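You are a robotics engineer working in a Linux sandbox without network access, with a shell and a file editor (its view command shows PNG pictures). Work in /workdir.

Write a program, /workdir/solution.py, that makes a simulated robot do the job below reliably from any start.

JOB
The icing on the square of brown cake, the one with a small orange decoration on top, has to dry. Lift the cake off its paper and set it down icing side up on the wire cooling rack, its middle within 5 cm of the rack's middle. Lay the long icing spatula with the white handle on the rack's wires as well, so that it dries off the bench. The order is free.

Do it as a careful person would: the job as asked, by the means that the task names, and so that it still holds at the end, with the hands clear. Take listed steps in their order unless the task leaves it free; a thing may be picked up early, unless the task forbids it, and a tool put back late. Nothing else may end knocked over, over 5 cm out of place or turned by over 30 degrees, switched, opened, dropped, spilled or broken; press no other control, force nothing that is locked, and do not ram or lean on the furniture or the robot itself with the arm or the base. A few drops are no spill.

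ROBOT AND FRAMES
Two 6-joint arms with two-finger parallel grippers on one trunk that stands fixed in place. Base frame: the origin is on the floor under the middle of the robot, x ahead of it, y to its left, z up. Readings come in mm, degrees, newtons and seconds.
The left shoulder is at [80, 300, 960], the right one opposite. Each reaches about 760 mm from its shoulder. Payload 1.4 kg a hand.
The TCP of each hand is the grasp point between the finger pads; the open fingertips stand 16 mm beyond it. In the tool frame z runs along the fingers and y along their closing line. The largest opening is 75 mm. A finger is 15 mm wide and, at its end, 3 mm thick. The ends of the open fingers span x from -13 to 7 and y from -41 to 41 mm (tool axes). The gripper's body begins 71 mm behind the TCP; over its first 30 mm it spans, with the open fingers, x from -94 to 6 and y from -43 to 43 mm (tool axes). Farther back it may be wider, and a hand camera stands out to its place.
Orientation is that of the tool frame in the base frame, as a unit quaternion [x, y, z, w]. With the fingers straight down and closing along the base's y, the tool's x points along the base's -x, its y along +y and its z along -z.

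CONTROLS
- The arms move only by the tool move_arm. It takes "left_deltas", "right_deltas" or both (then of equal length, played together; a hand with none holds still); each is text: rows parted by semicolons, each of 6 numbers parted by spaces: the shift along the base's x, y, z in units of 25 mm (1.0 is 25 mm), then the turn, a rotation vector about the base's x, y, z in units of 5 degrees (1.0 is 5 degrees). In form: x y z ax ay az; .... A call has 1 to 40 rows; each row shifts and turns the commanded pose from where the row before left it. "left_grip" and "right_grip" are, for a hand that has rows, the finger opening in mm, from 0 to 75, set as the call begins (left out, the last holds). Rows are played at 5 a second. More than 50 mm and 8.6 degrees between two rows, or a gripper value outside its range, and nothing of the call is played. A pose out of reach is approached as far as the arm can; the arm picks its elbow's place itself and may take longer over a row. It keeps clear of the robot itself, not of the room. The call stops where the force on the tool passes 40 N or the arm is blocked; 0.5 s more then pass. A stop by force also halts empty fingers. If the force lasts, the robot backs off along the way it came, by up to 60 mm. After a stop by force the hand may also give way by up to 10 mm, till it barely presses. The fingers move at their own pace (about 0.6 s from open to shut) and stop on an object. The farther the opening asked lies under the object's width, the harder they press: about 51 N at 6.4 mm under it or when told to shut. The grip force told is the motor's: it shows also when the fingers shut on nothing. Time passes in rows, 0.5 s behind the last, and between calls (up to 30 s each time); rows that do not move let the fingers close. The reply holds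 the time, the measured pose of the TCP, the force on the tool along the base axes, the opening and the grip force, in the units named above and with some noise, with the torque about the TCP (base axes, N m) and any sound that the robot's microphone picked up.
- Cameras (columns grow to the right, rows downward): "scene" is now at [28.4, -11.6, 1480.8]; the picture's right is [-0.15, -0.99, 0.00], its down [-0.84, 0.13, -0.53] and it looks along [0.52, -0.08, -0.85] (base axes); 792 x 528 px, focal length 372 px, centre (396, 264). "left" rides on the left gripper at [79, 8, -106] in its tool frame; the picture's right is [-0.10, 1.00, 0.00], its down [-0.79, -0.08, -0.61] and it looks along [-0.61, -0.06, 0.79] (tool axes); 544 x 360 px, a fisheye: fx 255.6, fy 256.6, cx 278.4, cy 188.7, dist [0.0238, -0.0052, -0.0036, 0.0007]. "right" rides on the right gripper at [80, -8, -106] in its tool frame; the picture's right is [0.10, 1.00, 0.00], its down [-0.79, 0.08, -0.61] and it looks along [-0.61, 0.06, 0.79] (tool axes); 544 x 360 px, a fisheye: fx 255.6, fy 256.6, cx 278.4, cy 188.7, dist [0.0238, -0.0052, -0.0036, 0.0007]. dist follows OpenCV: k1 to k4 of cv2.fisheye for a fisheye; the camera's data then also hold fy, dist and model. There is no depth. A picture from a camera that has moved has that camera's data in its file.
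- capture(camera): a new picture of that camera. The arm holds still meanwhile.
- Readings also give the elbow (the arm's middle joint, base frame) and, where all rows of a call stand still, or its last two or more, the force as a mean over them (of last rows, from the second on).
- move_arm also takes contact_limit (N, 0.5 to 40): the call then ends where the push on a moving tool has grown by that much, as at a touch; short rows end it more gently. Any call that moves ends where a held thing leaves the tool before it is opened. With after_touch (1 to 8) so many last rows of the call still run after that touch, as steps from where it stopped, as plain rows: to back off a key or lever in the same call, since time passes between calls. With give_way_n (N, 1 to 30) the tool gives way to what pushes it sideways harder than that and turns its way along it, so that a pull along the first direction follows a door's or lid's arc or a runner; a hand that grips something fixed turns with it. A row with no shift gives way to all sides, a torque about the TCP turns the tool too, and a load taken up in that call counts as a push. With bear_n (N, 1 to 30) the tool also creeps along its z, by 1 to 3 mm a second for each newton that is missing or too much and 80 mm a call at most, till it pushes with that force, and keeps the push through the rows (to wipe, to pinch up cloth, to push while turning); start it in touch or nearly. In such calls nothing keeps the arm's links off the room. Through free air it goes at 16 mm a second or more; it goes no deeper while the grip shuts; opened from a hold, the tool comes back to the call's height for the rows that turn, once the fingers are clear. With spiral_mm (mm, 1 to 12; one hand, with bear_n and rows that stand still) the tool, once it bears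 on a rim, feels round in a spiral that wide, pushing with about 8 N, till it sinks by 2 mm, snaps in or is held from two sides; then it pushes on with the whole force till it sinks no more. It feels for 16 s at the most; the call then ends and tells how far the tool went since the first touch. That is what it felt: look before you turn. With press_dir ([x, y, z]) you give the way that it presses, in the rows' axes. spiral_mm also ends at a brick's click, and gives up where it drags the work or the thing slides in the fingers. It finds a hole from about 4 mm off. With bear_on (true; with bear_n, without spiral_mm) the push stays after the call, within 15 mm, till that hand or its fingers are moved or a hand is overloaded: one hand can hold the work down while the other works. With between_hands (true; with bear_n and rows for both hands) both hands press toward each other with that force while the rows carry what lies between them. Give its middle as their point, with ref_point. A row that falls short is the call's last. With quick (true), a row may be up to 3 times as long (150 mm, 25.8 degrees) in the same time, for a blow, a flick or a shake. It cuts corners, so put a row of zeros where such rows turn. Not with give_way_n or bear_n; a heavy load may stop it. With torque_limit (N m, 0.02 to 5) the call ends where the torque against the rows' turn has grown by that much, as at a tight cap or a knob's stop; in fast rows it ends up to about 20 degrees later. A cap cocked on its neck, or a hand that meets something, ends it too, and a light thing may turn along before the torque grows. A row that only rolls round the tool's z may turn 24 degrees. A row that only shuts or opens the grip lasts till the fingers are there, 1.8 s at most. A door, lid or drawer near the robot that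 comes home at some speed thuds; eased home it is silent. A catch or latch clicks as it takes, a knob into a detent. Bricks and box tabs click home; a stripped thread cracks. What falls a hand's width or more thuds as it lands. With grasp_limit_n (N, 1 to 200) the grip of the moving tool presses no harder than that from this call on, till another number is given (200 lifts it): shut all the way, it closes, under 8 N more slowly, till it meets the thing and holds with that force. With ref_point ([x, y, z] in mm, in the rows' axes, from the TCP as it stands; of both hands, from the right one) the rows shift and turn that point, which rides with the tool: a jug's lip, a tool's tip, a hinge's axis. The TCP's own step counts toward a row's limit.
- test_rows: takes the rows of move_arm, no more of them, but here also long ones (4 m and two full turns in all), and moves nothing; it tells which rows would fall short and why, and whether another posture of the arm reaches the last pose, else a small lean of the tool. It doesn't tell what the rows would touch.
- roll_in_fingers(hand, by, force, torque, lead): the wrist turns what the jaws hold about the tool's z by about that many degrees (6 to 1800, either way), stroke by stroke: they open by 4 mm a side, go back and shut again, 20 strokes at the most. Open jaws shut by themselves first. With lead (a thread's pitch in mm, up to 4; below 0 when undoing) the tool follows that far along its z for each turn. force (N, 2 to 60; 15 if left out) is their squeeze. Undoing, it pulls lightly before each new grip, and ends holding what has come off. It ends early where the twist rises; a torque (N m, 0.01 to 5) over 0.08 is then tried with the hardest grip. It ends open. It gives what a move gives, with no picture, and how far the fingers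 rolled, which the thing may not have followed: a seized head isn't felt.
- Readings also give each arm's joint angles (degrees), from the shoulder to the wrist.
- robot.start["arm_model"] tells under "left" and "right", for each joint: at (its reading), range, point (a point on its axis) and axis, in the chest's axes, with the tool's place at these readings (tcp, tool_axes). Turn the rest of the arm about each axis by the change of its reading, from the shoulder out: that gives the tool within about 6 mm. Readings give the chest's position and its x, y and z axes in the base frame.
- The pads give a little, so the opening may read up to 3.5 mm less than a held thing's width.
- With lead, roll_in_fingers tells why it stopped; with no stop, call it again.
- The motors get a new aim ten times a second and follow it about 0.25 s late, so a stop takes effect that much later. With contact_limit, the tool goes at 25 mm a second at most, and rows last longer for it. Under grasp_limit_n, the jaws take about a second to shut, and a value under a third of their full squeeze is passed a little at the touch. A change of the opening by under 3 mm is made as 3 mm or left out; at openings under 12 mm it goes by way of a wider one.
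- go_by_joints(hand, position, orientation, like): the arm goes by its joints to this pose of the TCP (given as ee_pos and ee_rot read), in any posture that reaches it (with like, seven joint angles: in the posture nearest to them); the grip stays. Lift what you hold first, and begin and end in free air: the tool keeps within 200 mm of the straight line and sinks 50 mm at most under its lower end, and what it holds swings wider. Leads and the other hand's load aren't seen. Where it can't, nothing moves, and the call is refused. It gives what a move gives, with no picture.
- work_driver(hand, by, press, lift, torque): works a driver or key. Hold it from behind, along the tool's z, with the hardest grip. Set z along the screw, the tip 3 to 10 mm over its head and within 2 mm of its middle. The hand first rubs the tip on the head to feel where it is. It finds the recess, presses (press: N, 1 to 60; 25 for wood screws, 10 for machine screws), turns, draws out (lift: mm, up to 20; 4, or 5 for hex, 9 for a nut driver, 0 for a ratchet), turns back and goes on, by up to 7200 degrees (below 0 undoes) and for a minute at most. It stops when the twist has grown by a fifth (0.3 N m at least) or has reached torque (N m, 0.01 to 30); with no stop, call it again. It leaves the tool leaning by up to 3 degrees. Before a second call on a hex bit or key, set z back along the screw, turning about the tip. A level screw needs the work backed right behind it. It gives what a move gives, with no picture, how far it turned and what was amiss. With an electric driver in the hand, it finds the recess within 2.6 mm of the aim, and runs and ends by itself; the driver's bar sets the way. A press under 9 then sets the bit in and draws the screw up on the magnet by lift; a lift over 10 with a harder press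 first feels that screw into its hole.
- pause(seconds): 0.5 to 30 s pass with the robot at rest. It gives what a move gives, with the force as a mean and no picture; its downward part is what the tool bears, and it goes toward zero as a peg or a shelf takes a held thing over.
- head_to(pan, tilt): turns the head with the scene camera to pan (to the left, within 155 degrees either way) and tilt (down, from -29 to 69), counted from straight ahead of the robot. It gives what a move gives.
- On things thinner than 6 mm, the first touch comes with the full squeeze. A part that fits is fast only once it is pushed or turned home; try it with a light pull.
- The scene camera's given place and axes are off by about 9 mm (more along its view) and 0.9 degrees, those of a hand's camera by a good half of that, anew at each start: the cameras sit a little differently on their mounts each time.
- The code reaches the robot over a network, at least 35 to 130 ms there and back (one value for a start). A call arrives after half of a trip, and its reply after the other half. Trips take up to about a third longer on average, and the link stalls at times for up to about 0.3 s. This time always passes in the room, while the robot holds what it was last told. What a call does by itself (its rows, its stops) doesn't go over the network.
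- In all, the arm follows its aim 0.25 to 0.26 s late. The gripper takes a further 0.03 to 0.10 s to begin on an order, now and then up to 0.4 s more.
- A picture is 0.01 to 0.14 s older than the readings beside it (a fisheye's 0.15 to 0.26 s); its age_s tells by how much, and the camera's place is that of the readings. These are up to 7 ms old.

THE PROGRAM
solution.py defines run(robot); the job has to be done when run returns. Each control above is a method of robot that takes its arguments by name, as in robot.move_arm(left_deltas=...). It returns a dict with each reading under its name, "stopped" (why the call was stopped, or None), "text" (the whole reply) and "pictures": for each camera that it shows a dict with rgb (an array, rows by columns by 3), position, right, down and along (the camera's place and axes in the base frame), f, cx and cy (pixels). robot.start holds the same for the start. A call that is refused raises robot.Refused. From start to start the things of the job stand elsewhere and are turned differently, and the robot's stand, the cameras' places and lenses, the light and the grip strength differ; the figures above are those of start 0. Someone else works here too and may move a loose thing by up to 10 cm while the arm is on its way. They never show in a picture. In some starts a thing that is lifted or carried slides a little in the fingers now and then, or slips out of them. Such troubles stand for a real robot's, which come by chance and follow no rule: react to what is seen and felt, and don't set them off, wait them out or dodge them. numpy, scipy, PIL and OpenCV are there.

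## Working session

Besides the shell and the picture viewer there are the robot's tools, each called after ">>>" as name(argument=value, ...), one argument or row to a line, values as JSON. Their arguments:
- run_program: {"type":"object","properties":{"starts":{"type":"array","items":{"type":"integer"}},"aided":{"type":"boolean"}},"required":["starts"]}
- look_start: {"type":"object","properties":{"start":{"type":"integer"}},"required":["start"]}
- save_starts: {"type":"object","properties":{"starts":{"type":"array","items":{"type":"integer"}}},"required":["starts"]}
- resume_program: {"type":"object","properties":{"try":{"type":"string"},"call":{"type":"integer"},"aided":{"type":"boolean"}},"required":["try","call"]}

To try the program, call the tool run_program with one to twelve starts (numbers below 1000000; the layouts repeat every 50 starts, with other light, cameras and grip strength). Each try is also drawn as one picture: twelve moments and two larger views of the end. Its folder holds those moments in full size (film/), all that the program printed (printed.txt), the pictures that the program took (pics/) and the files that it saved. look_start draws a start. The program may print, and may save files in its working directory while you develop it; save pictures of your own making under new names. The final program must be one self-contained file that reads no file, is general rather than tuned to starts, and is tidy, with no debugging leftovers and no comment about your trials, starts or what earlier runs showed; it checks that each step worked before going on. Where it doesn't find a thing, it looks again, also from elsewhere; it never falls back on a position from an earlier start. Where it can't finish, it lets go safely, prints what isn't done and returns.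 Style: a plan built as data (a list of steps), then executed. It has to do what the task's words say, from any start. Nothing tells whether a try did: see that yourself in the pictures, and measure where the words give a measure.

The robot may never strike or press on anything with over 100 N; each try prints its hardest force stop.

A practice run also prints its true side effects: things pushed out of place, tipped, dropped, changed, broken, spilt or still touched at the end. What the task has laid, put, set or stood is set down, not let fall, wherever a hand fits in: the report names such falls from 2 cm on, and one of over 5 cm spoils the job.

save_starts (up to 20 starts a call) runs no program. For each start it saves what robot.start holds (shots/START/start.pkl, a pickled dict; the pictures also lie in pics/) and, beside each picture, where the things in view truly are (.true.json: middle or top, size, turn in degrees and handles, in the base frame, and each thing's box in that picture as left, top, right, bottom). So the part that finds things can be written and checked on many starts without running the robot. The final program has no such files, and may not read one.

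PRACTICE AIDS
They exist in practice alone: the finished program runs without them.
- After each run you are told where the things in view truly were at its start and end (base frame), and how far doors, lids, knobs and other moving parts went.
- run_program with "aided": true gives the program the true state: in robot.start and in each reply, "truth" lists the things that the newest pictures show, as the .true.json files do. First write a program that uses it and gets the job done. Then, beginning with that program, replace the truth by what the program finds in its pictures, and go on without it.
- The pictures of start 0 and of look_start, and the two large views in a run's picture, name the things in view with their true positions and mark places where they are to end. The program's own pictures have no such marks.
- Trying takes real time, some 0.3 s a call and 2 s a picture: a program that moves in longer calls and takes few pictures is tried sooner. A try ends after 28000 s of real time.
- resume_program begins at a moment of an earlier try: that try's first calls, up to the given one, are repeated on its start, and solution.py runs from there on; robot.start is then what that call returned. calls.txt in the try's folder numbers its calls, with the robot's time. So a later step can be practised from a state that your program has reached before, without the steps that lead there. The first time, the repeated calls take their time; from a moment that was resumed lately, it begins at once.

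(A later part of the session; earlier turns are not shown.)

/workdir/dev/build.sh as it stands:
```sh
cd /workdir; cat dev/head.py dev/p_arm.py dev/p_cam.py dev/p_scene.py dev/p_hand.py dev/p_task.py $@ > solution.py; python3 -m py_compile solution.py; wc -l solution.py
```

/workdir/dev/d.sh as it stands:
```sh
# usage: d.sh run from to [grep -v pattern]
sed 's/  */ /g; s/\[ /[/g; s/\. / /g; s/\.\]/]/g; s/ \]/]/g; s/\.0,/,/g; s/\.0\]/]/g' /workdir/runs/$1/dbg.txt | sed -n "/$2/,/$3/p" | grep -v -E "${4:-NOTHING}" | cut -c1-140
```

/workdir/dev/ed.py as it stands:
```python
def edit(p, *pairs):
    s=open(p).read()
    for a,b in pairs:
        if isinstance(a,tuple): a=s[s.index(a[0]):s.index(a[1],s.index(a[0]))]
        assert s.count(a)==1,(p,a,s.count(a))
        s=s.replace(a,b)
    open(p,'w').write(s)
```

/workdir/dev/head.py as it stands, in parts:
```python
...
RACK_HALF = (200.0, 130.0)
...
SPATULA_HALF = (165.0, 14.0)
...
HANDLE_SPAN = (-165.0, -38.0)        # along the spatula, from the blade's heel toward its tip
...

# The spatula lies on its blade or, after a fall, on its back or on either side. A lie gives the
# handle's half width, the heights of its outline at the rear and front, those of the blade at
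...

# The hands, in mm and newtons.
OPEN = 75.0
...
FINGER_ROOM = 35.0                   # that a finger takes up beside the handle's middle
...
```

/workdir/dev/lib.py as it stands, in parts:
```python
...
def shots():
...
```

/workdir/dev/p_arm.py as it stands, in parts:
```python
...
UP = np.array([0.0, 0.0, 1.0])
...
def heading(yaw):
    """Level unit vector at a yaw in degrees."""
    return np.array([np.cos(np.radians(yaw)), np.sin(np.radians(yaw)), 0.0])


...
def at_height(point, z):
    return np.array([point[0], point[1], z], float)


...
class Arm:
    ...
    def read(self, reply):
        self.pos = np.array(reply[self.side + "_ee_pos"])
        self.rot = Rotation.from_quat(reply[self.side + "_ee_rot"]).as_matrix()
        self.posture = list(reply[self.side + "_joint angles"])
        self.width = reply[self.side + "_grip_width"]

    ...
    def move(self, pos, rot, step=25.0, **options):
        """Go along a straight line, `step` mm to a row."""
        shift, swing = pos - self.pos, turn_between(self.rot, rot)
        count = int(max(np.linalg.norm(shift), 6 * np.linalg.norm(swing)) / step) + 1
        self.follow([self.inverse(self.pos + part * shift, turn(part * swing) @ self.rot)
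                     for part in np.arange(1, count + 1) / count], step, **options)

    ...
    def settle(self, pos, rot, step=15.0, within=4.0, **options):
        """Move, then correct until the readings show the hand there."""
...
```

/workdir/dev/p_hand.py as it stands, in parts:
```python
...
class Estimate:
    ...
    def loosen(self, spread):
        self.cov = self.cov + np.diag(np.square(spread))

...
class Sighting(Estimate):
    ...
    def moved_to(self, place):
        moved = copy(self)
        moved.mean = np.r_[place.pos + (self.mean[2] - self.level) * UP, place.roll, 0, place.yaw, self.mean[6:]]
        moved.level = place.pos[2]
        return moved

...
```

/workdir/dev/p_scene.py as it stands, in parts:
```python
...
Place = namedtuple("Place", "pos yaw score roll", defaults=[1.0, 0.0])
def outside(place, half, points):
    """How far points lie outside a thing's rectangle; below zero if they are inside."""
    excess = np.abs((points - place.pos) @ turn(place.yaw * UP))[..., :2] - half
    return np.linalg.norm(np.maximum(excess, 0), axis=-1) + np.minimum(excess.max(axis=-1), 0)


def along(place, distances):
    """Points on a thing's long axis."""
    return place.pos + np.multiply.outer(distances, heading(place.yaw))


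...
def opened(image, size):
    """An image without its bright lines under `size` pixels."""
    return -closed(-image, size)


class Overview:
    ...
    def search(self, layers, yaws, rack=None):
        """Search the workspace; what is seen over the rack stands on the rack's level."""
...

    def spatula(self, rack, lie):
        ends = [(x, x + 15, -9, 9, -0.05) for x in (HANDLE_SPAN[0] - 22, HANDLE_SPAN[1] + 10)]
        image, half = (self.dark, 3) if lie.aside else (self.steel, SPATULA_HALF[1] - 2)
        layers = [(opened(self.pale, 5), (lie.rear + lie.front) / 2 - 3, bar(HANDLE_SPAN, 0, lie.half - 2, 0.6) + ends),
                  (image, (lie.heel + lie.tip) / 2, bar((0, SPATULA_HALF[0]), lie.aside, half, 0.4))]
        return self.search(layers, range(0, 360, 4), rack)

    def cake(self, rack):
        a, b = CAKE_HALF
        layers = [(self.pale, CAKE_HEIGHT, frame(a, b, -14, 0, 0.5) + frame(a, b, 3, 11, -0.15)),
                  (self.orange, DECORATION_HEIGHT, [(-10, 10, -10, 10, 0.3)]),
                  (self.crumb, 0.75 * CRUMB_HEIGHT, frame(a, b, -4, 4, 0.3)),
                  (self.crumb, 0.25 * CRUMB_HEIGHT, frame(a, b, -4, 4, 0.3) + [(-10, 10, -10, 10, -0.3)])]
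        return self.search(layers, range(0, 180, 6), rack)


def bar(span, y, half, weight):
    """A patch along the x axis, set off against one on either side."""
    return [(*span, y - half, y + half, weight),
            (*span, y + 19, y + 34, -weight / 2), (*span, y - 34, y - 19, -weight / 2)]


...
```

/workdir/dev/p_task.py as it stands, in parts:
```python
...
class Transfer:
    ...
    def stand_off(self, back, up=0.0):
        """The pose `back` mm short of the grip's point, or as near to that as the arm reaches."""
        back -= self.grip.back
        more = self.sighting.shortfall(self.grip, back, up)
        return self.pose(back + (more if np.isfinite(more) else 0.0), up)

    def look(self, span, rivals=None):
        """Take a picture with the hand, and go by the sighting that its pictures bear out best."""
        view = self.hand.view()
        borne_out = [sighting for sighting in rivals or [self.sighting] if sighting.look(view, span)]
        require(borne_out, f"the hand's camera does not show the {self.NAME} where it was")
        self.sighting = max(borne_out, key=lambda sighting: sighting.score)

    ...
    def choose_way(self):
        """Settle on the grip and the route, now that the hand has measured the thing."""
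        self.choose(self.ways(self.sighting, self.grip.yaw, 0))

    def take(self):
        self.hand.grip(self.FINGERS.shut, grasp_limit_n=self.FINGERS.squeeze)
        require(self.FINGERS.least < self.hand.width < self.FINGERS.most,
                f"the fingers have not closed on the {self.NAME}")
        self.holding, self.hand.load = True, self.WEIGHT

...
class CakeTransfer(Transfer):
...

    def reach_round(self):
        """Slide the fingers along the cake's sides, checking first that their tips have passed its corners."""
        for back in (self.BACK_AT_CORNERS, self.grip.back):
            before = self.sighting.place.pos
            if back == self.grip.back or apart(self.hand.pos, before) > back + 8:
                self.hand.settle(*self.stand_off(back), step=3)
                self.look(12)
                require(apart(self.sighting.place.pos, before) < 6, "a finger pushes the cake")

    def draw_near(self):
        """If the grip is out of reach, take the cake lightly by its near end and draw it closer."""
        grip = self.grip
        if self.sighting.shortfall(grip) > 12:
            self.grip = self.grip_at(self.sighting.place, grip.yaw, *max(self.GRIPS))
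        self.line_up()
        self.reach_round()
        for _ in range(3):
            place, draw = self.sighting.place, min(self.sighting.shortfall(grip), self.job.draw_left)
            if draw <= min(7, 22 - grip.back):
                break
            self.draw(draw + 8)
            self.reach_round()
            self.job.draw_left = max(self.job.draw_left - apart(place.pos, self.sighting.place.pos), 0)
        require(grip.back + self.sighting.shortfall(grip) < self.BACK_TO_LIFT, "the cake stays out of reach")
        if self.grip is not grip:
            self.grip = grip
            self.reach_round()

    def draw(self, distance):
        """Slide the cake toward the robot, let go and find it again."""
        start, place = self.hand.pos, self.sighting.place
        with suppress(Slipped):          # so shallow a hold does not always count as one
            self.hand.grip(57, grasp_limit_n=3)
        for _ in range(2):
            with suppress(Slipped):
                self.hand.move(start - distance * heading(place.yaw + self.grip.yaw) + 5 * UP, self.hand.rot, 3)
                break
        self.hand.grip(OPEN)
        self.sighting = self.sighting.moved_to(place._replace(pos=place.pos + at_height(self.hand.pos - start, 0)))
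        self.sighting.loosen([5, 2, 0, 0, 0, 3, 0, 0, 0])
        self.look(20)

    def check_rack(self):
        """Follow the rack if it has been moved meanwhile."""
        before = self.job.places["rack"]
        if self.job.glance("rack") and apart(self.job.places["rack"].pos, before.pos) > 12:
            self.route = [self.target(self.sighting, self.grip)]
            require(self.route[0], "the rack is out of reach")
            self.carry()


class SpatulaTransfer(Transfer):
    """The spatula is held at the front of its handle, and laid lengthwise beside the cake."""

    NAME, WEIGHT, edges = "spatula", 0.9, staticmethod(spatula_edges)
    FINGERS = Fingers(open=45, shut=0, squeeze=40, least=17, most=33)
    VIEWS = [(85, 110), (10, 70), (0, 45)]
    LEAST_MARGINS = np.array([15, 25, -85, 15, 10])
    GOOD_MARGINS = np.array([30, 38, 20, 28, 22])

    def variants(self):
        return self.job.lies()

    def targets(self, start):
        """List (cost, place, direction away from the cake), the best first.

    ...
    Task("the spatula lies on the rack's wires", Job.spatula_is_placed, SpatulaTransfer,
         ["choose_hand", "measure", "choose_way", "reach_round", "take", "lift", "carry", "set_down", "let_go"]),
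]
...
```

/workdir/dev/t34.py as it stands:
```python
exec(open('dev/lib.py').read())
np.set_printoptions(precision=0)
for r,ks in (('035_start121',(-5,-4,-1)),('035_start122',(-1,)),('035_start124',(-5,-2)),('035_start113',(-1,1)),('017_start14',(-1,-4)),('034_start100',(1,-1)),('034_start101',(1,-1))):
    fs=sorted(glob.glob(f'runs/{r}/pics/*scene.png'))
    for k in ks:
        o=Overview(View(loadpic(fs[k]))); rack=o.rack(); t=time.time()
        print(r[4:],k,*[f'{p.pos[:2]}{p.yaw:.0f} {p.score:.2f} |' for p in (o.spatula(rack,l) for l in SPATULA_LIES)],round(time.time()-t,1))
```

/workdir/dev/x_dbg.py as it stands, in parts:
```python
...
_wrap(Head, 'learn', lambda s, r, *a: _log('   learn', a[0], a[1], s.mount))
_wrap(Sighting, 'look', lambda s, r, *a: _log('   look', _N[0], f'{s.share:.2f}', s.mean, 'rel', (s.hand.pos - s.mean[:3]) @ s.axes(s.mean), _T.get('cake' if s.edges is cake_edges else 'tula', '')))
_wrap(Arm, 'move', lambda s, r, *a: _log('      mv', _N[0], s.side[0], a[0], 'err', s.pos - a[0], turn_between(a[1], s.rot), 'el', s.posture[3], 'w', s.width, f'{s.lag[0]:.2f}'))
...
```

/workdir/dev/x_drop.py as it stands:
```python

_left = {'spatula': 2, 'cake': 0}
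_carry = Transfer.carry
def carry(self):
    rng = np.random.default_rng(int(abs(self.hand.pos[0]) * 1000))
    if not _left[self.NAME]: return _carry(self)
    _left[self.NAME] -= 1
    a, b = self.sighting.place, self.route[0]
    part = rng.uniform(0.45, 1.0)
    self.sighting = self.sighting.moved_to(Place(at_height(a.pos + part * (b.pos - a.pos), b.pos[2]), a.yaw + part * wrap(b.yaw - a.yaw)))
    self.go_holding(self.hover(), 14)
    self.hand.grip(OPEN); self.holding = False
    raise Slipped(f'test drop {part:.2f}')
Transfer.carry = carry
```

```bash
cd /workdir; for s in 113 121 122 124; do echo == $s; cat runs/035_start$s/printed.txt | cut -c1-150; done; sh dev/d.sh 035_start113 ^SURVEY ^ZZZ '^ mv' | tail -45
```

```text
== 113
carry: test drop 0.90
carry: test drop 0.61
reach_round: the right hand does not get to its place
reach_round: the right hand does not get to its place
reach_round: the right hand does not get to its place
reach_round: the right hand does not get to its place
reach_round: the right hand does not get to its place
reach_round: the right hand does not get to its place
reach_round: the right hand does not get to its place
reach_round: the right hand does not get to its place
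done: the cake stands icing side up on the middle of the rack
NOT done: the spatula lies on the rack's wires
== 121
carry: stopped in row 15 (right hand): the held thing left the tool; the commanded pose is now the measured one
carry: test drop 0.73
choose_hand: the spatula is not to be seen
choose_hand: the spatula is not to be seen
choose_hand: the spatula is not to be seen
choose_hand: the spatula is not to be seen
choose_hand: the spatula is not to be seen
choose_hand: the spatula is not to be seen
choose_hand: the spatula is not to be seen
choose_hand: the spatula is not to be seen
done: the cake stands icing side up on the middle of the rack
NOT done: the spatula lies on the rack's wires
== 122
lift: stopped in row 7 (right hand): the held thing left the tool; the commanded pose is now the measured one
carry: test drop 0.85
carry: test drop 0.62
carry: stopped in row 6 (left hand): the held thing left the tool; the commanded pose is now the measured one
take: the fingers have not closed on the spatula
measure: stopped in row 18 (left hand): the force on the tool passed its limit at 40 N (the readings are from after the stop); the commanded pose is n
take: the fingers have not closed on the spatula
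measure: stopped in row 12 (left hand): the force on the tool passed its limit at 40 N (the readings are from after the stop); the commanded pose is n
give_up: stopped in row 6 (left hand): the force on the tool passed its limit at 40 N (the readings are from after the stop); the commanded pose is no
take: the fingers have not closed on the spatula
measure: stopped in row 10 (left hand): the force on the tool passed its limit at 40 N (the readings are from after the stop); the commanded pose is n
done: the cake stands icing side up on the middle of the rack
NOT done: the spatula lies on the rack's wires
== 124
carry: test drop 0.70
choose_hand: the spatula is not to be seen
choose_hand: the spatula is not to be seen
choose_hand: the spatula is not to be seen
choose_hand: the spatula is not to be seen
choose_hand: the spatula is not to be seen
choose_hand: the spatula is not to be seen
choose_hand: the spatula is not to be seen
choose_hand: the spatula is not to be seen
choose_hand: the spatula is not to be seen
done: the cake stands icing side up on the middle of the rack
NOT done: the spatula lies on the rack's wires
 look 260 0.89 [523.2 -252.5 899 0 -0.1 2.8 1 7.4 -1.4] rel [-114.3 -1.6 131.6] [550, -251, 915]
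 look 260 0.97 [550 -248.2 904.5 0 -0 2.6 -0.2 2.3 -0.6] rel [-141.4 -5 125.9] [550, -251, 915]
 spat [548.5 -248 900] 4 s0.90
 look 263 0.88 [524.3 -253.9 900.8 0.1 -0.2 2.6 1.6 7.9 -1.7] rel [-66.1 1.4 88.5] [550, -251, 915]
 look 263 0.99 [551.8 -251.7 904.2 0 -0 2 0.7 2.4 -0.4] rel [-93.8 -0.8 85] [550, -251, 915]
 look 265 0.60 [524.3 -253.9 900.8 0.1 -0.2 2.6 1.6 7.9 -1.7] rel [-26.3 0.8 70.2] [550, -251, 915]
 look 265 0.96 [552.8 -251.5 902.8 0 -0 2.1 0.8 2.7 -0.8] rel [-55 -0.9 68.1] [550, -251, 915]
 rack [542 -94.5 918] 4 s0.54
 cake [542.5 -89.2 918] 142 s1.08
 spat [550 -249.5 900] 4 s0.77
CHOOSE_WAY call 266 {'cake': [545, -92, 942], 'tula': [550, -251, 915], 'rack': [541, -97, 909]}
 way right Grip(at=array([-54., 0., 18]), yaw=0, pitch=35, back=0.0) ['[550.4 -214.2 918] 4 s1.00', '[548.3 -184.3 918] 4 s1.00']
REACH_ROUND call 266 
 look 268 1.00 [554.3 -251.9 902.3 0 -0.1 2.2 1.1 2.8 -1] rel [-55.7 0.4 41.8] [550, -251, 915]
FAILED
GIVE_UP call 273 {'cake': [546, -92, 942], 'tula': [550, -251, 915], 'rack': [543, -96, 909]}
 grip (np.float64(54.6),) 54.6
SURVEY call 278 {'cake': [546, -92, 942], 'tula': [550, -251, 915], 'rack': [543, -96, 909]}
 rack [544.5 -94.5 918] 4 s0.52
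 cake [542.5 -89.2 918] 143 s1.08
 spat [548.5 -249.5 900] 4 s0.93
CHOOSE_HAND call 282 {'cake': [546, -92, 942], 'tula': [550, -251, 915], 'rack': [543, -96, 909]}
 way right Grip(at=array([-54 , 0 , 22.5]), yaw=0, pitch=35, back=0.0) ['[552.9 -214.2 918] 4 s1.00', '[550.8 -184.3 918] 4 s1.00']
MEASURE call 282 
 look 285 0.93 [523.1 -252.4 899.1 0 -0.1 2.8 1 7.4 -1.4] rel [-114.2 -2.6 132.4] [550, -251, 915]
 look 285 1.00 [550.3 -248.9 904.3 0 -0 2.6 0.1 2.3 -0.8] rel [-141.7 -5.2 127.1] [550, -251, 915]
 spat [548.5 -248 900] 4 s0.91
 look 288 0.87 [524.5 -254.6 900.8 0.1 -0.2 2.3 1.7 7.9 -1.3] rel [-65.5 2.4 88.7] [550, -251, 915]
 look 288 0.99 [551.9 -252.8 904.1 0 -0 1.8 1 2.4 -0.5] rel [-93.2 0.9 85.3] [550, -251, 915]
 look 290 0.58 [524.5 -254.6 900.8 0.1 -0.2 2.3 1.7 7.9 -1.3] rel [-25.4 0.2 71] [550, -251, 915]
 look 290 0.92 [552.9 -252.1 902.9 0 -0 2 1 2.7 -0.8] rel [-54.1 -1.5 68.8] [550, -251, 915]
 rack [544.5 -94.5 918] 4 s0.55
 cake [544 -89.2 918] 143 s1.07
 spat [550 -252 900] 1 s0.79
CHOOSE_WAY call 291 {'cake': [546, -92, 942], 'tula': [550, -251, 915], 'rack': [543, -96, 909]}
 way right Grip(at=array([-54., 0., 18]), yaw=0, pitch=35, back=0.0) ['[552.9 -214.2 918] 4 s1.00', '[550.8 -184.3 918] 4 s1.00']
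REACH_ROUND call 291 
 look 293 0.98 [554.1 -250.3 902.5 0 -0.1 1.9 0.9 2.8 -0.3] rel [-56.2 -0.3 42.4] [550, -251, 915]
FAILED
GIVE_UP call 298 {'cake': [548, -91, 942], 'tula': [550, -251, 915], 'rack': [544, -96, 909]}
 grip (np.float64(54.6),) 54.6
SURVEY call 303 {'cake': [548, -91, 942], 'tula': [550, -251, 915], 'rack': [544, -96, 909]}
 rack [546 -94.5 918] 5 s0.56
 cake [545.5 -90.7 918] 142 s1.08
 spat [548.5 -249.5 900] 4 s0.93
```

```bash
cd /workdir; python3 dev/t34.py; cat > dev/t35.py <<'E'
exec(open('dev/lib.py').read())
o=[]
for s,d,T in shots():
    if s>=35: continue
    r,p=T.get('cooling rack'),T.get('icing spatula')
    if not(r and p): continue
    if s==0: print(r,p)
    rack=Place(np.array(r['centre'],float),r['turn'] if 'turn' in r else r['turn_deg'])
    sp=Place(np.array(p['centre'],float),p['turn'] if 'turn' in p else p['turn_deg'])
    o.append(round(min(outside(rack,RACK_HALF,along(sp,np.array([-54,54.]))))))
print(sorted(o))
E
python3 dev/t35.py
```

```text
start121 -5 [ 572. -158.]-28 0.53 | [ 576. -158.]-28 0.53 | [389. -60.]152 0.60 | [ 566. -154.]-28 0.84 | 1.3
start121 -4 [ 572. -162.]-28 0.54 | [ 576. -162.]-28 0.54 | [388. -64.]152 0.60 | [ 565. -158.]-28 0.90 | 1.3
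start121 -1 [ 576. -158.]-28 0.53 | [ 579. -158.]-28 0.53 | [392. -63.]153 0.60 | [ 570. -154.]-28 0.81 | 1.3
start122 -1 [488. 102.]64 0.59 | [405. -82.]-115 0.62 | [402. -80.]-114 0.87 | [392. -76.]-118 0.65 | 1.2
start124 -5 [ 646. -158.]66 0.59 | [ 586. -352.]-116 0.56 | [ 649. -158.]62 0.91 | [ 628. -151.]73 0.79 | 1.3
start124 -2 [ 655. -168.]64 0.57 | [ 596. -360.]-115 0.54 | [ 654. -165.]62 0.91 | [ 633. -159.]72 0.78 | 1.3
start113 -1 [ 548. -258.]0 0.91 | [ 548. -254.]4 0.91 | [ 544. -267.]-6 0.89 | [ 544. -242.]6 0.94 | 1.2
start113 1 [ 606. -340.]4 0.92 | [ 609. -334.]9 0.76 | [ 602. -346.]-1 0.99 | [ 598. -326.]10 0.89 | 1.2
start14 -1 [684.  27.]10 0.99 | [688.  30.]12 0.99 | [683.  19.]5 0.90 | [677.  39.]16 0.92 | 1.2
start14 -4 [676. -84.]12 0.95 | [675. -80.]15 0.98 | [674. -94.]6 0.91 | [667. -72.]18 0.99 | 1.2
start100 1 [ 650. -346.]-12 0.97 | [ 651. -344.]-9 0.86 | [ 642. -354.]-17 0.99 | [ 644. -332.]-5 0.95 | 1.1
start100 -1 [ 475. -101.]-36 0.99 | [ 475. -105.]-39 0.92 | [ 469. -111.]-42 0.75 | [481. -96.]-31 0.77 | 1.2
start101 1 [ 635. -334.]-3 0.96 | [ 639. -330.]1 0.83 | [ 630. -342.]-9 0.99 | [ 628. -320.]3 0.93 | 1.2
start101 -1 [ 611. -210.]4 0.99 | [ 615. -206.]7 0.88 | [ 608. -219.]-1 0.94 | [ 605. -196.]10 0.90 | 1.2
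{'name': 'cooling rack', 'centre': [545.0, -27.0, 909.0], 'size': [400.0, 260.0, 18.0], 'yaw': 136.0, 'tilt': 0, 'foot_top_z': [900.0, 918.0], 'box': [334, 241, 570, 397]} {'name': 'icing spatula', 'centre': [658.0, -335.0, 915.0], 'size': [331.0, 29.0, 30.0], 'yaw': -10.0, 'tilt': 4, 'foot_top_z': [887.0, 943.0]}Traceback (most recent call last):
  File "/workdir/dev/t35.py", line 8, in <module>
    rack=Place(np.array(r['centre'],float),r['turn'] if 'turn' in r else r['turn_deg'])
                                                                         ~^^^^^^^^^^^^
KeyError: 'turn_deg'
```

```bash
cd /workdir; sed -i "s/r\['turn'\] if 'turn' in r else r\['turn_deg'\]/r['yaw']/; s/p\['turn'\] if 'turn' in p else p\['turn_deg'\]/p['yaw']/; /if s==0/d" dev/t35.py; python3 dev/t35.py
python3 - <<'E'
exec(open('dev/ed.py').read())
edit('dev/p_scene.py',
(('    def spatula(self, rack, lie):','    def cake(self, rack):'),'''    def spatula(self, rack, lie):
        """A blade on edge is a mere dark line, and so counts for less."""
        image, half, weight = (self.dark, 3, 0.28) if lie.aside else (self.steel, SPATULA_HALF[1] - 2, 0.4)
        ends = [(x, x + 15, -9, 9, -0.05) for x in (HANDLE_SPAN[0] - 22, HANDLE_SPAN[1] + 10)]
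        layers = [(opened(self.pale, 5), (lie.rear + lie.front) / 2 - 3, bar(HANDLE_SPAN, 0, lie.half - 2, 0.6) + ends),
                  (image, (lie.heel + lie.tip) / 2, bar((0, SPATULA_HALF[0]), lie.aside, half, weight))]
        return self.search(layers, range(0, 360, 4), rack)

'''))
E
python3 dev/t34.py
```

```text
[31, 47, 60, 66, 66, 67, 72, 76, 78, 80, 93, 102, 105, 107, 109, 109, 109, 110, 115, 118, 129, 133, 134, 139, 146, 149, 173, 174, 194, 195, 213, 220, 259]
start121 -5 [ 572. -158.]-28 0.53 | [ 576. -158.]-28 0.53 | [ 568. -156.]-28 0.60 | [ 566. -154.]-28 0.77 | 1.3
start121 -4 [ 572. -162.]-28 0.54 | [ 576. -162.]-28 0.54 | [388. -64.]152 0.60 | [ 566. -158.]-28 0.81 | 1.3
start121 -1 [ 576. -158.]-28 0.53 | [ 579. -158.]-28 0.53 | [392. -63.]153 0.60 | [ 570. -154.]-28 0.75 | 1.3
start122 -1 [488. 102.]64 0.59 | [405. -82.]-115 0.62 | [401. -82.]-114 0.79 | [392. -76.]-118 0.63 | 1.3
start124 -5 [ 646. -158.]66 0.59 | [ 586. -352.]-116 0.56 | [ 648. -158.]62 0.81 | [ 628. -151.]73 0.70 | 1.3
start124 -2 [ 655. -168.]64 0.57 | [ 596. -360.]-115 0.54 | [ 654. -165.]62 0.80 | [ 634. -158.]72 0.70 | 1.3
start113 -1 [ 548. -258.]0 0.91 | [ 548. -254.]4 0.91 | [ 544. -267.]-6 0.79 | [ 543. -242.]6 0.82 | 1.3
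start113 1 [ 606. -340.]4 0.92 | [ 609. -334.]9 0.76 | [ 604. -346.]-1 0.87 | [ 600. -325.]10 0.79 | 1.3
start14 -1 [684.  27.]10 0.99 | [688.  30.]12 0.99 | [683.  19.]5 0.81 | [677.  39.]16 0.82 | 1.3
start14 -4 [676. -84.]12 0.95 | [675. -80.]15 0.98 | [672. -92.]7 0.80 | [667. -72.]18 0.87 | 1.3
start100 1 [ 650. -346.]-12 0.97 | [ 651. -344.]-9 0.86 | [ 640. -354.]-17 0.87 | [ 644. -332.]-5 0.84 | 1.3
start100 -1 [ 475. -101.]-36 0.99 | [ 475. -105.]-39 0.92 | [ 469. -109.]-41 0.70 | [480. -95.]-32 0.72 | 1.3
start101 1 [ 635. -334.]-3 0.96 | [ 639. -330.]1 0.83 | [ 630. -343.]-9 0.87 | [ 630. -320.]3 0.82 | 1.3
start101 -1 [ 611. -210.]4 0.99 | [ 615. -206.]7 0.88 | [ 608. -217.]-1 0.84 | [ 605. -196.]10 0.80 | 1.3
```

```bash
cd /workdir; python3 - <<'E'
exec(open('dev/ed.py').read())
edit('dev/head.py',
(('# The spatula lies on its blade','# The hands, in mm'),'''# The spatula lies on its blade or, after a fall, on its back or on either side. A lie gives the handle's
# half width, the heights of its outline at the rear and front, those of the blade at the heel and tip,
# how far beside the handle the blade stands on edge, the height of a good grip, and where it is highest.
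Lie = namedtuple("Lie", "half rear front heel tip aside grip summit")
SPATULA_LIES = [Lie(13.0, 12.0, 23.0, 0.0, 13.0, 0.0, 22.5, -54.0),
                Lie(13.0, 11.0, 11.0, 29.0, 29.0, 0.0, 18.0, 10.0),
                Lie(8.5, 23.0, 23.0, 14.0, 14.0, 21.0, 22.5, -54.0),
                Lie(8.5, 23.0, 23.0, 14.0, 14.0, -21.0, 22.5, -54.0)]

'''))
edit('dev/p_task.py',
('least=17, most=33','least=13, most=33'),
('''    def take(self):
''','''    def slide(self, shift, shut, squeeze):
        """Take the thing lightly, slide it over the bench and let go."""
        start, opening, place = self.hand.pos, min(self.hand.width, OPEN), self.sighting.place
        with suppress(Slipped):          # so shallow a hold does not always count as one
            self.hand.grip(shut, grasp_limit_n=squeeze)
        for _ in range(2):
            with suppress(Slipped):
                self.hand.move(start + shift, self.hand.rot, 3)
                break
        self.hand.grip(opening)
        self.sighting = self.sighting.moved_to(place._replace(pos=place.pos + at_height(self.hand.pos - start, 0)))
        self.sighting.loosen([5, 2, 0, 0, 0, 3, 0, 0, 0])

    def take(self):
'''),
(('    def draw(self, distance):','    def check_rack'),''),
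('''            self.draw(draw + 8)
''','''            self.slide(5 * UP - (draw + 8) * heading(place.yaw + grip.yaw), shut=57, squeeze=3)
            self.look(20)
'''),
('''    def reach_round(self):
        """Look once more''','''    def leave_rim(self):
        """If the rack's rim would keep a finger from the handle, slide the spatula off by its highest part."""
        rack, place, grip = self.job.places["rack"], self.sighting.place, self.grip
        held, sides = along(place, grip.at[0]), [heading(place.yaw + 90), heading(place.yaw - 90)]
        inward = min(sides, key=lambda side: outside(rack, RACK_HALF, held + side))
        gap = outside(rack, RACK_HALF, held + FINGER_ROOM * inward)
        if gap < 3 and outside(rack, RACK_HALF, along(place, [HANDLE_SPAN[0], grip.at[0]])).min() > 0:
            self.grip = grip._replace(at=np.array([self.sighting.variant.summit, 0, self.OVER_THE_RIM]))
            self.reach_round()
            self.slide((gap - 18) * inward, shut=0, squeeze=15)
            self.grip = grip
            self.hand.settle(*self.stand_off(*self.VIEWS[1]), step=8)
            self.look(40)
            self.choose_way()

    def reach_round(self):
        """Look once more'''),
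('''    LEAST_MARGINS = ''','''    OVER_THE_RIM = 36.0                          # a grip this high keeps the fingertips above the rack
    LEAST_MARGINS = '''),
('''         ["choose_hand", "measure", "choose_way", "reach_round", "take", "lift", "carry", "set_down", "let_go"]),''',
'''         ["choose_hand", "measure", "choose_way", "leave_rim", "reach_round", "take", "lift", "carry",
          "set_down", "let_go"]),'''),
('min(self.hand.width, OPEN), self','min(self.hand.width + 1, OPEN), self'))
E
sh dev/build.sh dev/x_dbg.py dev/x_drop.py
```

```text
1242 solution.py
```

```bash
cd /workdir; python3 - <<'E'
exec(open('dev/ed.py').read())
edit('dev/p_task.py',
('start, opening, place = self.hand.pos, min(self.hand.width + 1, OPEN), self.sighting.place','start, place = self.hand.pos, self.sighting.place'),
('        self.hand.grip(opening)\n','        self.hand.grip(OPEN)\n'))
edit('dev/x_dbg.py',("f'{s.share:.2f}', s.mean,","f'{s.share:.2f}', s.mean, f'v{SPATULA_LIES.index(s.variant)} {s.score:.2f}' if s.variant in SPATULA_LIES else '',"))
E
sh dev/build.sh dev/x_dbg.py dev/x_drop.py
```

```text
1242 solution.py
```

>>> run_program(
  starts=[113,121,122,124,118,119,123,126,128,130,132,133],
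  aided=true,
)

```text
start 113: the program ran to its end; ended at 327 s after 195 calls; force stops 0; side effects: none; picture: runs/036_start113/film.png
truly, at the start (base frame, mm): pumpkin cake middle [773.0, 253.0, 925.0]; cooling rack top [528.0, -100.0, 918.0], turned -178.0 degrees; icing spatula middle [608.0, -339.0, 915.0], turned 5.0 degrees; cooling rack middle [528.0, -100.0, 909.0], turned -178.0 degrees; flour sack middle [455.0, 440.0, 553.0], turned -90.0 degrees; cinnamon roll middle [502.0, 639.0, 929.0]
truly, at the end (base frame, mm): pumpkin cake middle [536.0, -96.0, 942.0]; cooling rack top [528.0, -100.0, 918.0], turned -178.0 degrees; icing spatula middle [557.0, -198.0, 932.0], turned 4.0 degrees; cinnamon roll middle [502.0, 639.0, 929.0]; cinnamon roll middle [505.0, 783.0, 929.0]
carry: test drop 0.76
leave_rim: the hand's camera does not show the spatula where it was
measure: the hand's camera does not show the spatula where it was
carry: test drop 0.75
done: the cake stands icing side up on the middle of the rack
done: the spatula lies on the rack's wires

start 121: the program ran to its end; ended at 480 s after 223 calls; force stops 0; side effects: none; picture: runs/036_start121/film.png
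truly, at the start (base frame, mm): pumpkin cake middle [773.0, 353.0, 925.0]; cooling rack top [617.0, 84.0, 918.0], turned -17.0 degrees; icing spatula middle [695.0, -302.0, 915.0], turned -42.0 degrees; cooling rack middle [617.0, 84.0, 909.0], turned -17.0 degrees; flour sack middle [455.0, 540.0, 553.0], turned -90.0 degrees
truly, at the end (base frame, mm): pumpkin cake middle [621.0, 83.0, 942.0]; cooling rack top [617.0, 84.0, 918.0], turned -17.0 degrees; icing spatula middle [593.0, -16.0, 932.0], turned -20.0 degrees; cinnamon roll middle [502.0, 739.0, 929.0]
carry: test drop 0.89
lift: stopped in row 17 (left hand): the held thing left the tool; the commanded pose is now the measured one
lift: stopped in row 13 (left hand): the held thing left the tool; the commanded pose is now the measured one
measure: the hand's camera does not show the spatula where it was
carry: test drop 0.86
done: the cake stands icing side up on the middle of the rack
done: the spatula lies on the rack's wires

start 122: the program ran to its end; ended at 608 s after 298 calls; force stops 0; side effects: none; picture: runs/036_start122/film.png
truly, at the start (base frame, mm): pumpkin cake middle [773.0, 303.0, 925.0]; cooling rack top [596.0, -16.0, 918.0], turned -93.0 degrees; icing spatula middle [599.0, -329.0, 915.0], turned 3.0 degrees; cooling rack middle [596.0, -16.0, 909.0], turned -93.0 degrees; flour sack middle [455.0, 490.0, 553.0], turned -90.0 degrees; cinnamon roll middle [502.0, 689.0, 929.0]
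truly, at the end (base frame, mm): pumpkin cake middle [605.0, -11.0, 942.0]; cooling rack top [596.0, -17.0, 918.0], turned -93.0 degrees; icing spatula middle [509.0, -30.0, 933.0], turned -90.0 degrees; cinnamon roll middle [502.0, 689.0, 929.0]
lift: stopped in row 12 (right hand): the held thing left the tool; the commanded pose is now the measured one
carry: test drop 0.58
lift: stopped in row 10 (right hand): the held thing left the tool; the commanded pose is now the measured one
lift: stopped in row 6 (right hand): the held thing left the tool; the commanded pose is now the measured one
lift: stopped in row 8 (right hand): the held thing left the tool; the commanded pose is now the measured one
lift: stopped in row 11 (right hand): the held thing left the tool; the commanded pose is now the measured one
carry: test drop 0.63
lift: stopped in row 5 (left hand): the held thing left the tool; the commanded pose is now the measured one
done: the cake stands icing side up on the middle of the rack
done: the spatula lies on the rack's wires

start 124: the program ran to its end; ended at 170 s after 89 calls; force stops 0; side effects: icing spatula was let fall 3 cm into its place; picture: runs/036_start124/film.png
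truly, at the start (base frame, mm): pumpkin cake middle [773.0, 303.0, 925.0]; cooling rack top [562.0, -51.0, 918.0], turned -100.0 degrees; icing spatula middle [657.0, -295.0, 915.0], turned -2.0 degrees; cooling rack middle [562.0, -51.0, 909.0], turned -100.0 degrees; flour sack middle [455.0, 490.0, 553.0], turned -90.0 degrees; cinnamon roll middle [502.0, 689.0, 929.0]
truly, at the end (base frame, mm): pumpkin cake middle [558.0, -51.0, 942.0]; cooling rack top [562.0, -51.0, 918.0], turned -100.0 degrees; icing spatula middle [630.0, -153.0, 932.0], turned 76.0 degrees; cinnamon roll middle [502.0, 689.0, 929.0]
carry: test drop 0.67
choose_hand: no hand can bring the spatula onto the rack
choose_hand: no hand can bring the spatula onto the rack
choose_hand: no hand can bring the spatula onto the rack
choose_hand: no hand can bring the spatula onto the rack
choose_hand: no hand can bring the spatula onto the rack
choose_hand: no hand can bring the spatula onto the rack
choose_hand: no hand can bring the spatula onto the rack
choose_hand: no hand can bring the spatula onto the rack
choose_hand: no hand can bring the spatula onto the rack
done: the cake stands icing side up on the middle of the rack
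NOT done: the spatula lies on the rack's wires

start 118: the program ran to its end; ended at 292 s after 158 calls; force stops 0; side effects: none; picture: runs/036_start118/film.png
truly, at the start (base frame, mm): pumpkin cake middle [773.0, 303.0, 925.0]; cooling rack top [622.0, 0.0, 918.0], turned 150.0 degrees; icing spatula middle [600.0, -303.0, 915.0], turned 2.0 degrees; flour sack middle [455.0, 490.0, 553.0], turned -90.0 degrees; cooling rack middle [622.0, 0.0, 909.0], turned 150.0 degrees; cinnamon roll middle [502.0, 689.0, 929.0]
truly, at the end (base frame, mm): pumpkin cake middle [621.0, 1.0, 942.0]; cooling rack top [622.0, 0.0, 918.0], turned 151.0 degrees; icing spatula middle [545.0, -59.0, 932.0], turned -33.0 degrees; cinnamon roll middle [502.0, 689.0, 929.0]
carry: test drop 0.90
measure: the hand's camera does not show the spatula where it was
carry: test drop 0.55
done: the cake stands icing side up on the middle of the rack
done: the spatula lies on the rack's wires

start 119: the program ran to its end; ended at 309 s after 163 calls; force stops 0; side effects: none; picture: runs/036_start119/film.png
truly, at the start (base frame, mm): pumpkin cake middle [773.0, 303.0, 925.0]; cooling rack top [627.0, -11.0, 918.0], turned 5.0 degrees; icing spatula middle [619.0, -330.0, 915.0], turned -10.0 degrees; flour sack middle [455.0, 490.0, 553.0], turned -90.0 degrees; cooling rack middle [627.0, -11.0, 909.0], turned 5.0 degrees; cinnamon roll middle [502.0, 689.0, 929.0]
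truly, at the end (base frame, mm): pumpkin cake middle [616.0, -16.0, 942.0]; cooling rack top [627.0, -11.0, 918.0], turned 5.0 degrees; icing spatula middle [637.0, -102.0, 933.0], turned 0.0 degrees; cinnamon roll middle [502.0, 689.0, 929.0]
carry: stopped in row 12 (right hand): the held thing left the tool; the commanded pose is now the measured one
measure: the hand's camera does not show the spatula where it was
carry: test drop 0.63
done: the cake stands icing side up on the middle of the rack
done: the spatula lies on the rack's wires

start 123: the program ran to its end; ended at 281 s after 161 calls; force stops 0; side effects: none; picture: runs/036_start123/film.png
truly, at the start (base frame, mm): pumpkin cake middle [773.0, 303.0, 925.0]; cooling rack top [527.0, 30.0, 918.0], turned 0.0 degrees; icing spatula middle [505.0, -208.0, 915.0], turned 16.0 degrees; cooling rack middle [527.0, 30.0, 909.0], turned 0.0 degrees; flour sack middle [455.0, 490.0, 553.0], turned -90.0 degrees; cinnamon roll middle [502.0, 689.0, 929.0]
truly, at the end (base frame, mm): pumpkin cake middle [528.0, 32.0, 942.0]; icing spatula middle [539.0, -53.0, 933.0], turned 0.0 degrees; cinnamon roll middle [502.0, 689.0, 929.0]
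carry: test drop 0.66
measure: the hand's camera does not show the spatula where it was
carry: test drop 0.86
done: the cake stands icing side up on the middle of the rack
done: the spatula lies on the rack's wires

start 126: the program ran to its end; ended at 274 s after 144 calls; force stops 0; side effects: none; picture: runs/036_start126/film.png
truly, at the start (base frame, mm): pumpkin cake middle [723.0, 353.0, 925.0]; cooling rack top [542.0, 57.0, 918.0], turned -27.0 degrees; icing spatula middle [456.0, -288.0, 915.0], turned -23.0 degrees; cooling rack middle [542.0, 57.0, 909.0], turned -27.0 degrees; paper square middle [732.0, 371.0, 901.0], its own corners [[684.0, 458.0, 900.0], [640.0, 339.0, 900.0], [787.0, 278.0, 900.0], [790.0, 418.0, 905.0]], 100% lying open
truly, at the end (base frame, mm): pumpkin cake middle [554.0, 65.0, 942.0]; cooling rack top [542.0, 57.0, 918.0], turned -27.0 degrees; icing spatula middle [520.0, -16.0, 932.0], turned -21.0 degrees; cinnamon roll middle [452.0, 739.0, 929.0]
carry: test drop 0.68
carry: test drop 0.51
measure: the hand's camera does not show the spatula where it was
done: the cake stands icing side up on the middle of the rack
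done: the spatula lies on the rack's wires

start 128: the program ran to its end; ended at 366 s after 187 calls; force stops 0; side effects: none; picture: runs/036_start128/film.png
truly, at the start (base frame, mm): pumpkin cake middle [773.0, 303.0, 925.0]; cooling rack top [610.0, -16.0, 918.0], turned 132.0 degrees; icing spatula middle [592.0, -348.0, 915.0], turned -14.0 degrees; flour sack middle [455.0, 490.0, 553.0], turned -90.0 degrees; cooling rack middle [610.0, -16.0, 909.0], turned 132.0 degrees; cinnamon roll middle [502.0, 689.0, 929.0]
truly, at the end (base frame, mm): pumpkin cake middle [617.0, -15.0, 942.0]; cooling rack top [610.0, -16.0, 918.0], turned 132.0 degrees; icing spatula middle [548.0, -78.0, 933.0], turned -49.0 degrees; cinnamon roll middle [502.0, 689.0, 929.0]
carry: test drop 0.47
carry: test drop 0.68
lift: stopped in row 11 (left hand): the held thing left the tool; the commanded pose is now the measured one
lift: stopped in row 9 (left hand): the held thing left the tool; the commanded pose is now the measured one
done: the cake stands icing side up on the middle of the rack
done: the spatula lies on the rack's wires

start 130: the program ran to its end; ended at 235 s after 123 calls; force stops 0; side effects: none; picture: runs/036_start130/film.png
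truly, at the start (base frame, mm): pumpkin cake middle [723.0, 353.0, 925.0]; cooling rack top [561.0, 11.0, 918.0], turned -85.0 degrees; icing spatula middle [530.0, -268.0, 915.0], turned -11.0 degrees; cooling rack middle [561.0, 11.0, 909.0], turned -85.0 degrees
truly, at the end (base frame, mm): pumpkin cake middle [554.0, 11.0, 942.0]; icing spatula middle [641.0, 3.0, 933.0], turned 69.0 degrees; cinnamon roll middle [452.0, 739.0, 929.0]
carry: test drop 0.62
carry: stopped in row 10 (right hand): the held thing left the tool; the commanded pose is now the measured one
done: the cake stands icing side up on the middle of the rack
done: the spatula lies on the rack's wires

start 132: the program ran to its end; ended at 277 s after 142 calls; force stops 0; side effects: none; picture: runs/036_start132/film.png
truly, at the start (base frame, mm): pumpkin cake middle [723.0, 353.0, 925.0]; cooling rack top [502.0, 96.0, 918.0], turned 16.0 degrees; icing spatula middle [559.0, -263.0, 915.0], turned -26.0 degrees; cooling rack middle [502.0, 96.0, 909.0], turned 16.0 degrees; paper square middle [732.0, 371.0, 901.0], its own corners [[684.0, 458.0, 900.0], [640.0, 339.0, 900.0], [787.0, 278.0, 900.0], [790.0, 418.0, 905.0]], 100% lying open
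truly, at the end (base frame, mm): pumpkin cake middle [501.0, 105.0, 942.0]; cooling rack top [502.0, 95.0, 918.0], turned 16.0 degrees; icing spatula middle [528.0, 18.0, 933.0], turned 9.0 degrees; cinnamon roll middle [452.0, 739.0, 929.0]
carry: test drop 0.89
carry: test drop 0.64
done: the cake stands icing side up on the middle of the rack
done: the spatula lies on the rack's wires

start 133: the program ran to its end; ended at 260 s after 147 calls; force stops 0; side effects: none; picture: runs/036_start133/film.png
truly, at the start (base frame, mm): pumpkin cake middle [773.0, 303.0, 925.0]; cooling rack top [572.0, -88.0, 918.0], turned -2.0 degrees; icing spatula middle [632.0, -378.0, 915.0], turned -15.0 degrees; cooling rack middle [572.0, -88.0, 909.0], turned -2.0 degrees; flour sack middle [455.0, 490.0, 553.0], turned -90.0 degrees; cinnamon roll middle [502.0, 689.0, 929.0]
truly, at the end (base frame, mm): pumpkin cake middle [566.0, -95.0, 942.0]; cooling rack top [572.0, -88.0, 918.0], turned -2.0 degrees; icing spatula middle [578.0, -174.0, 933.0], turned -1.0 degrees; cinnamon roll middle [502.0, 689.0, 929.0]
carry: test drop 0.59
carry: test drop 0.46
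done: the cake stands icing side up on the middle of the rack
done: the spatula lies on the rack's wires
```

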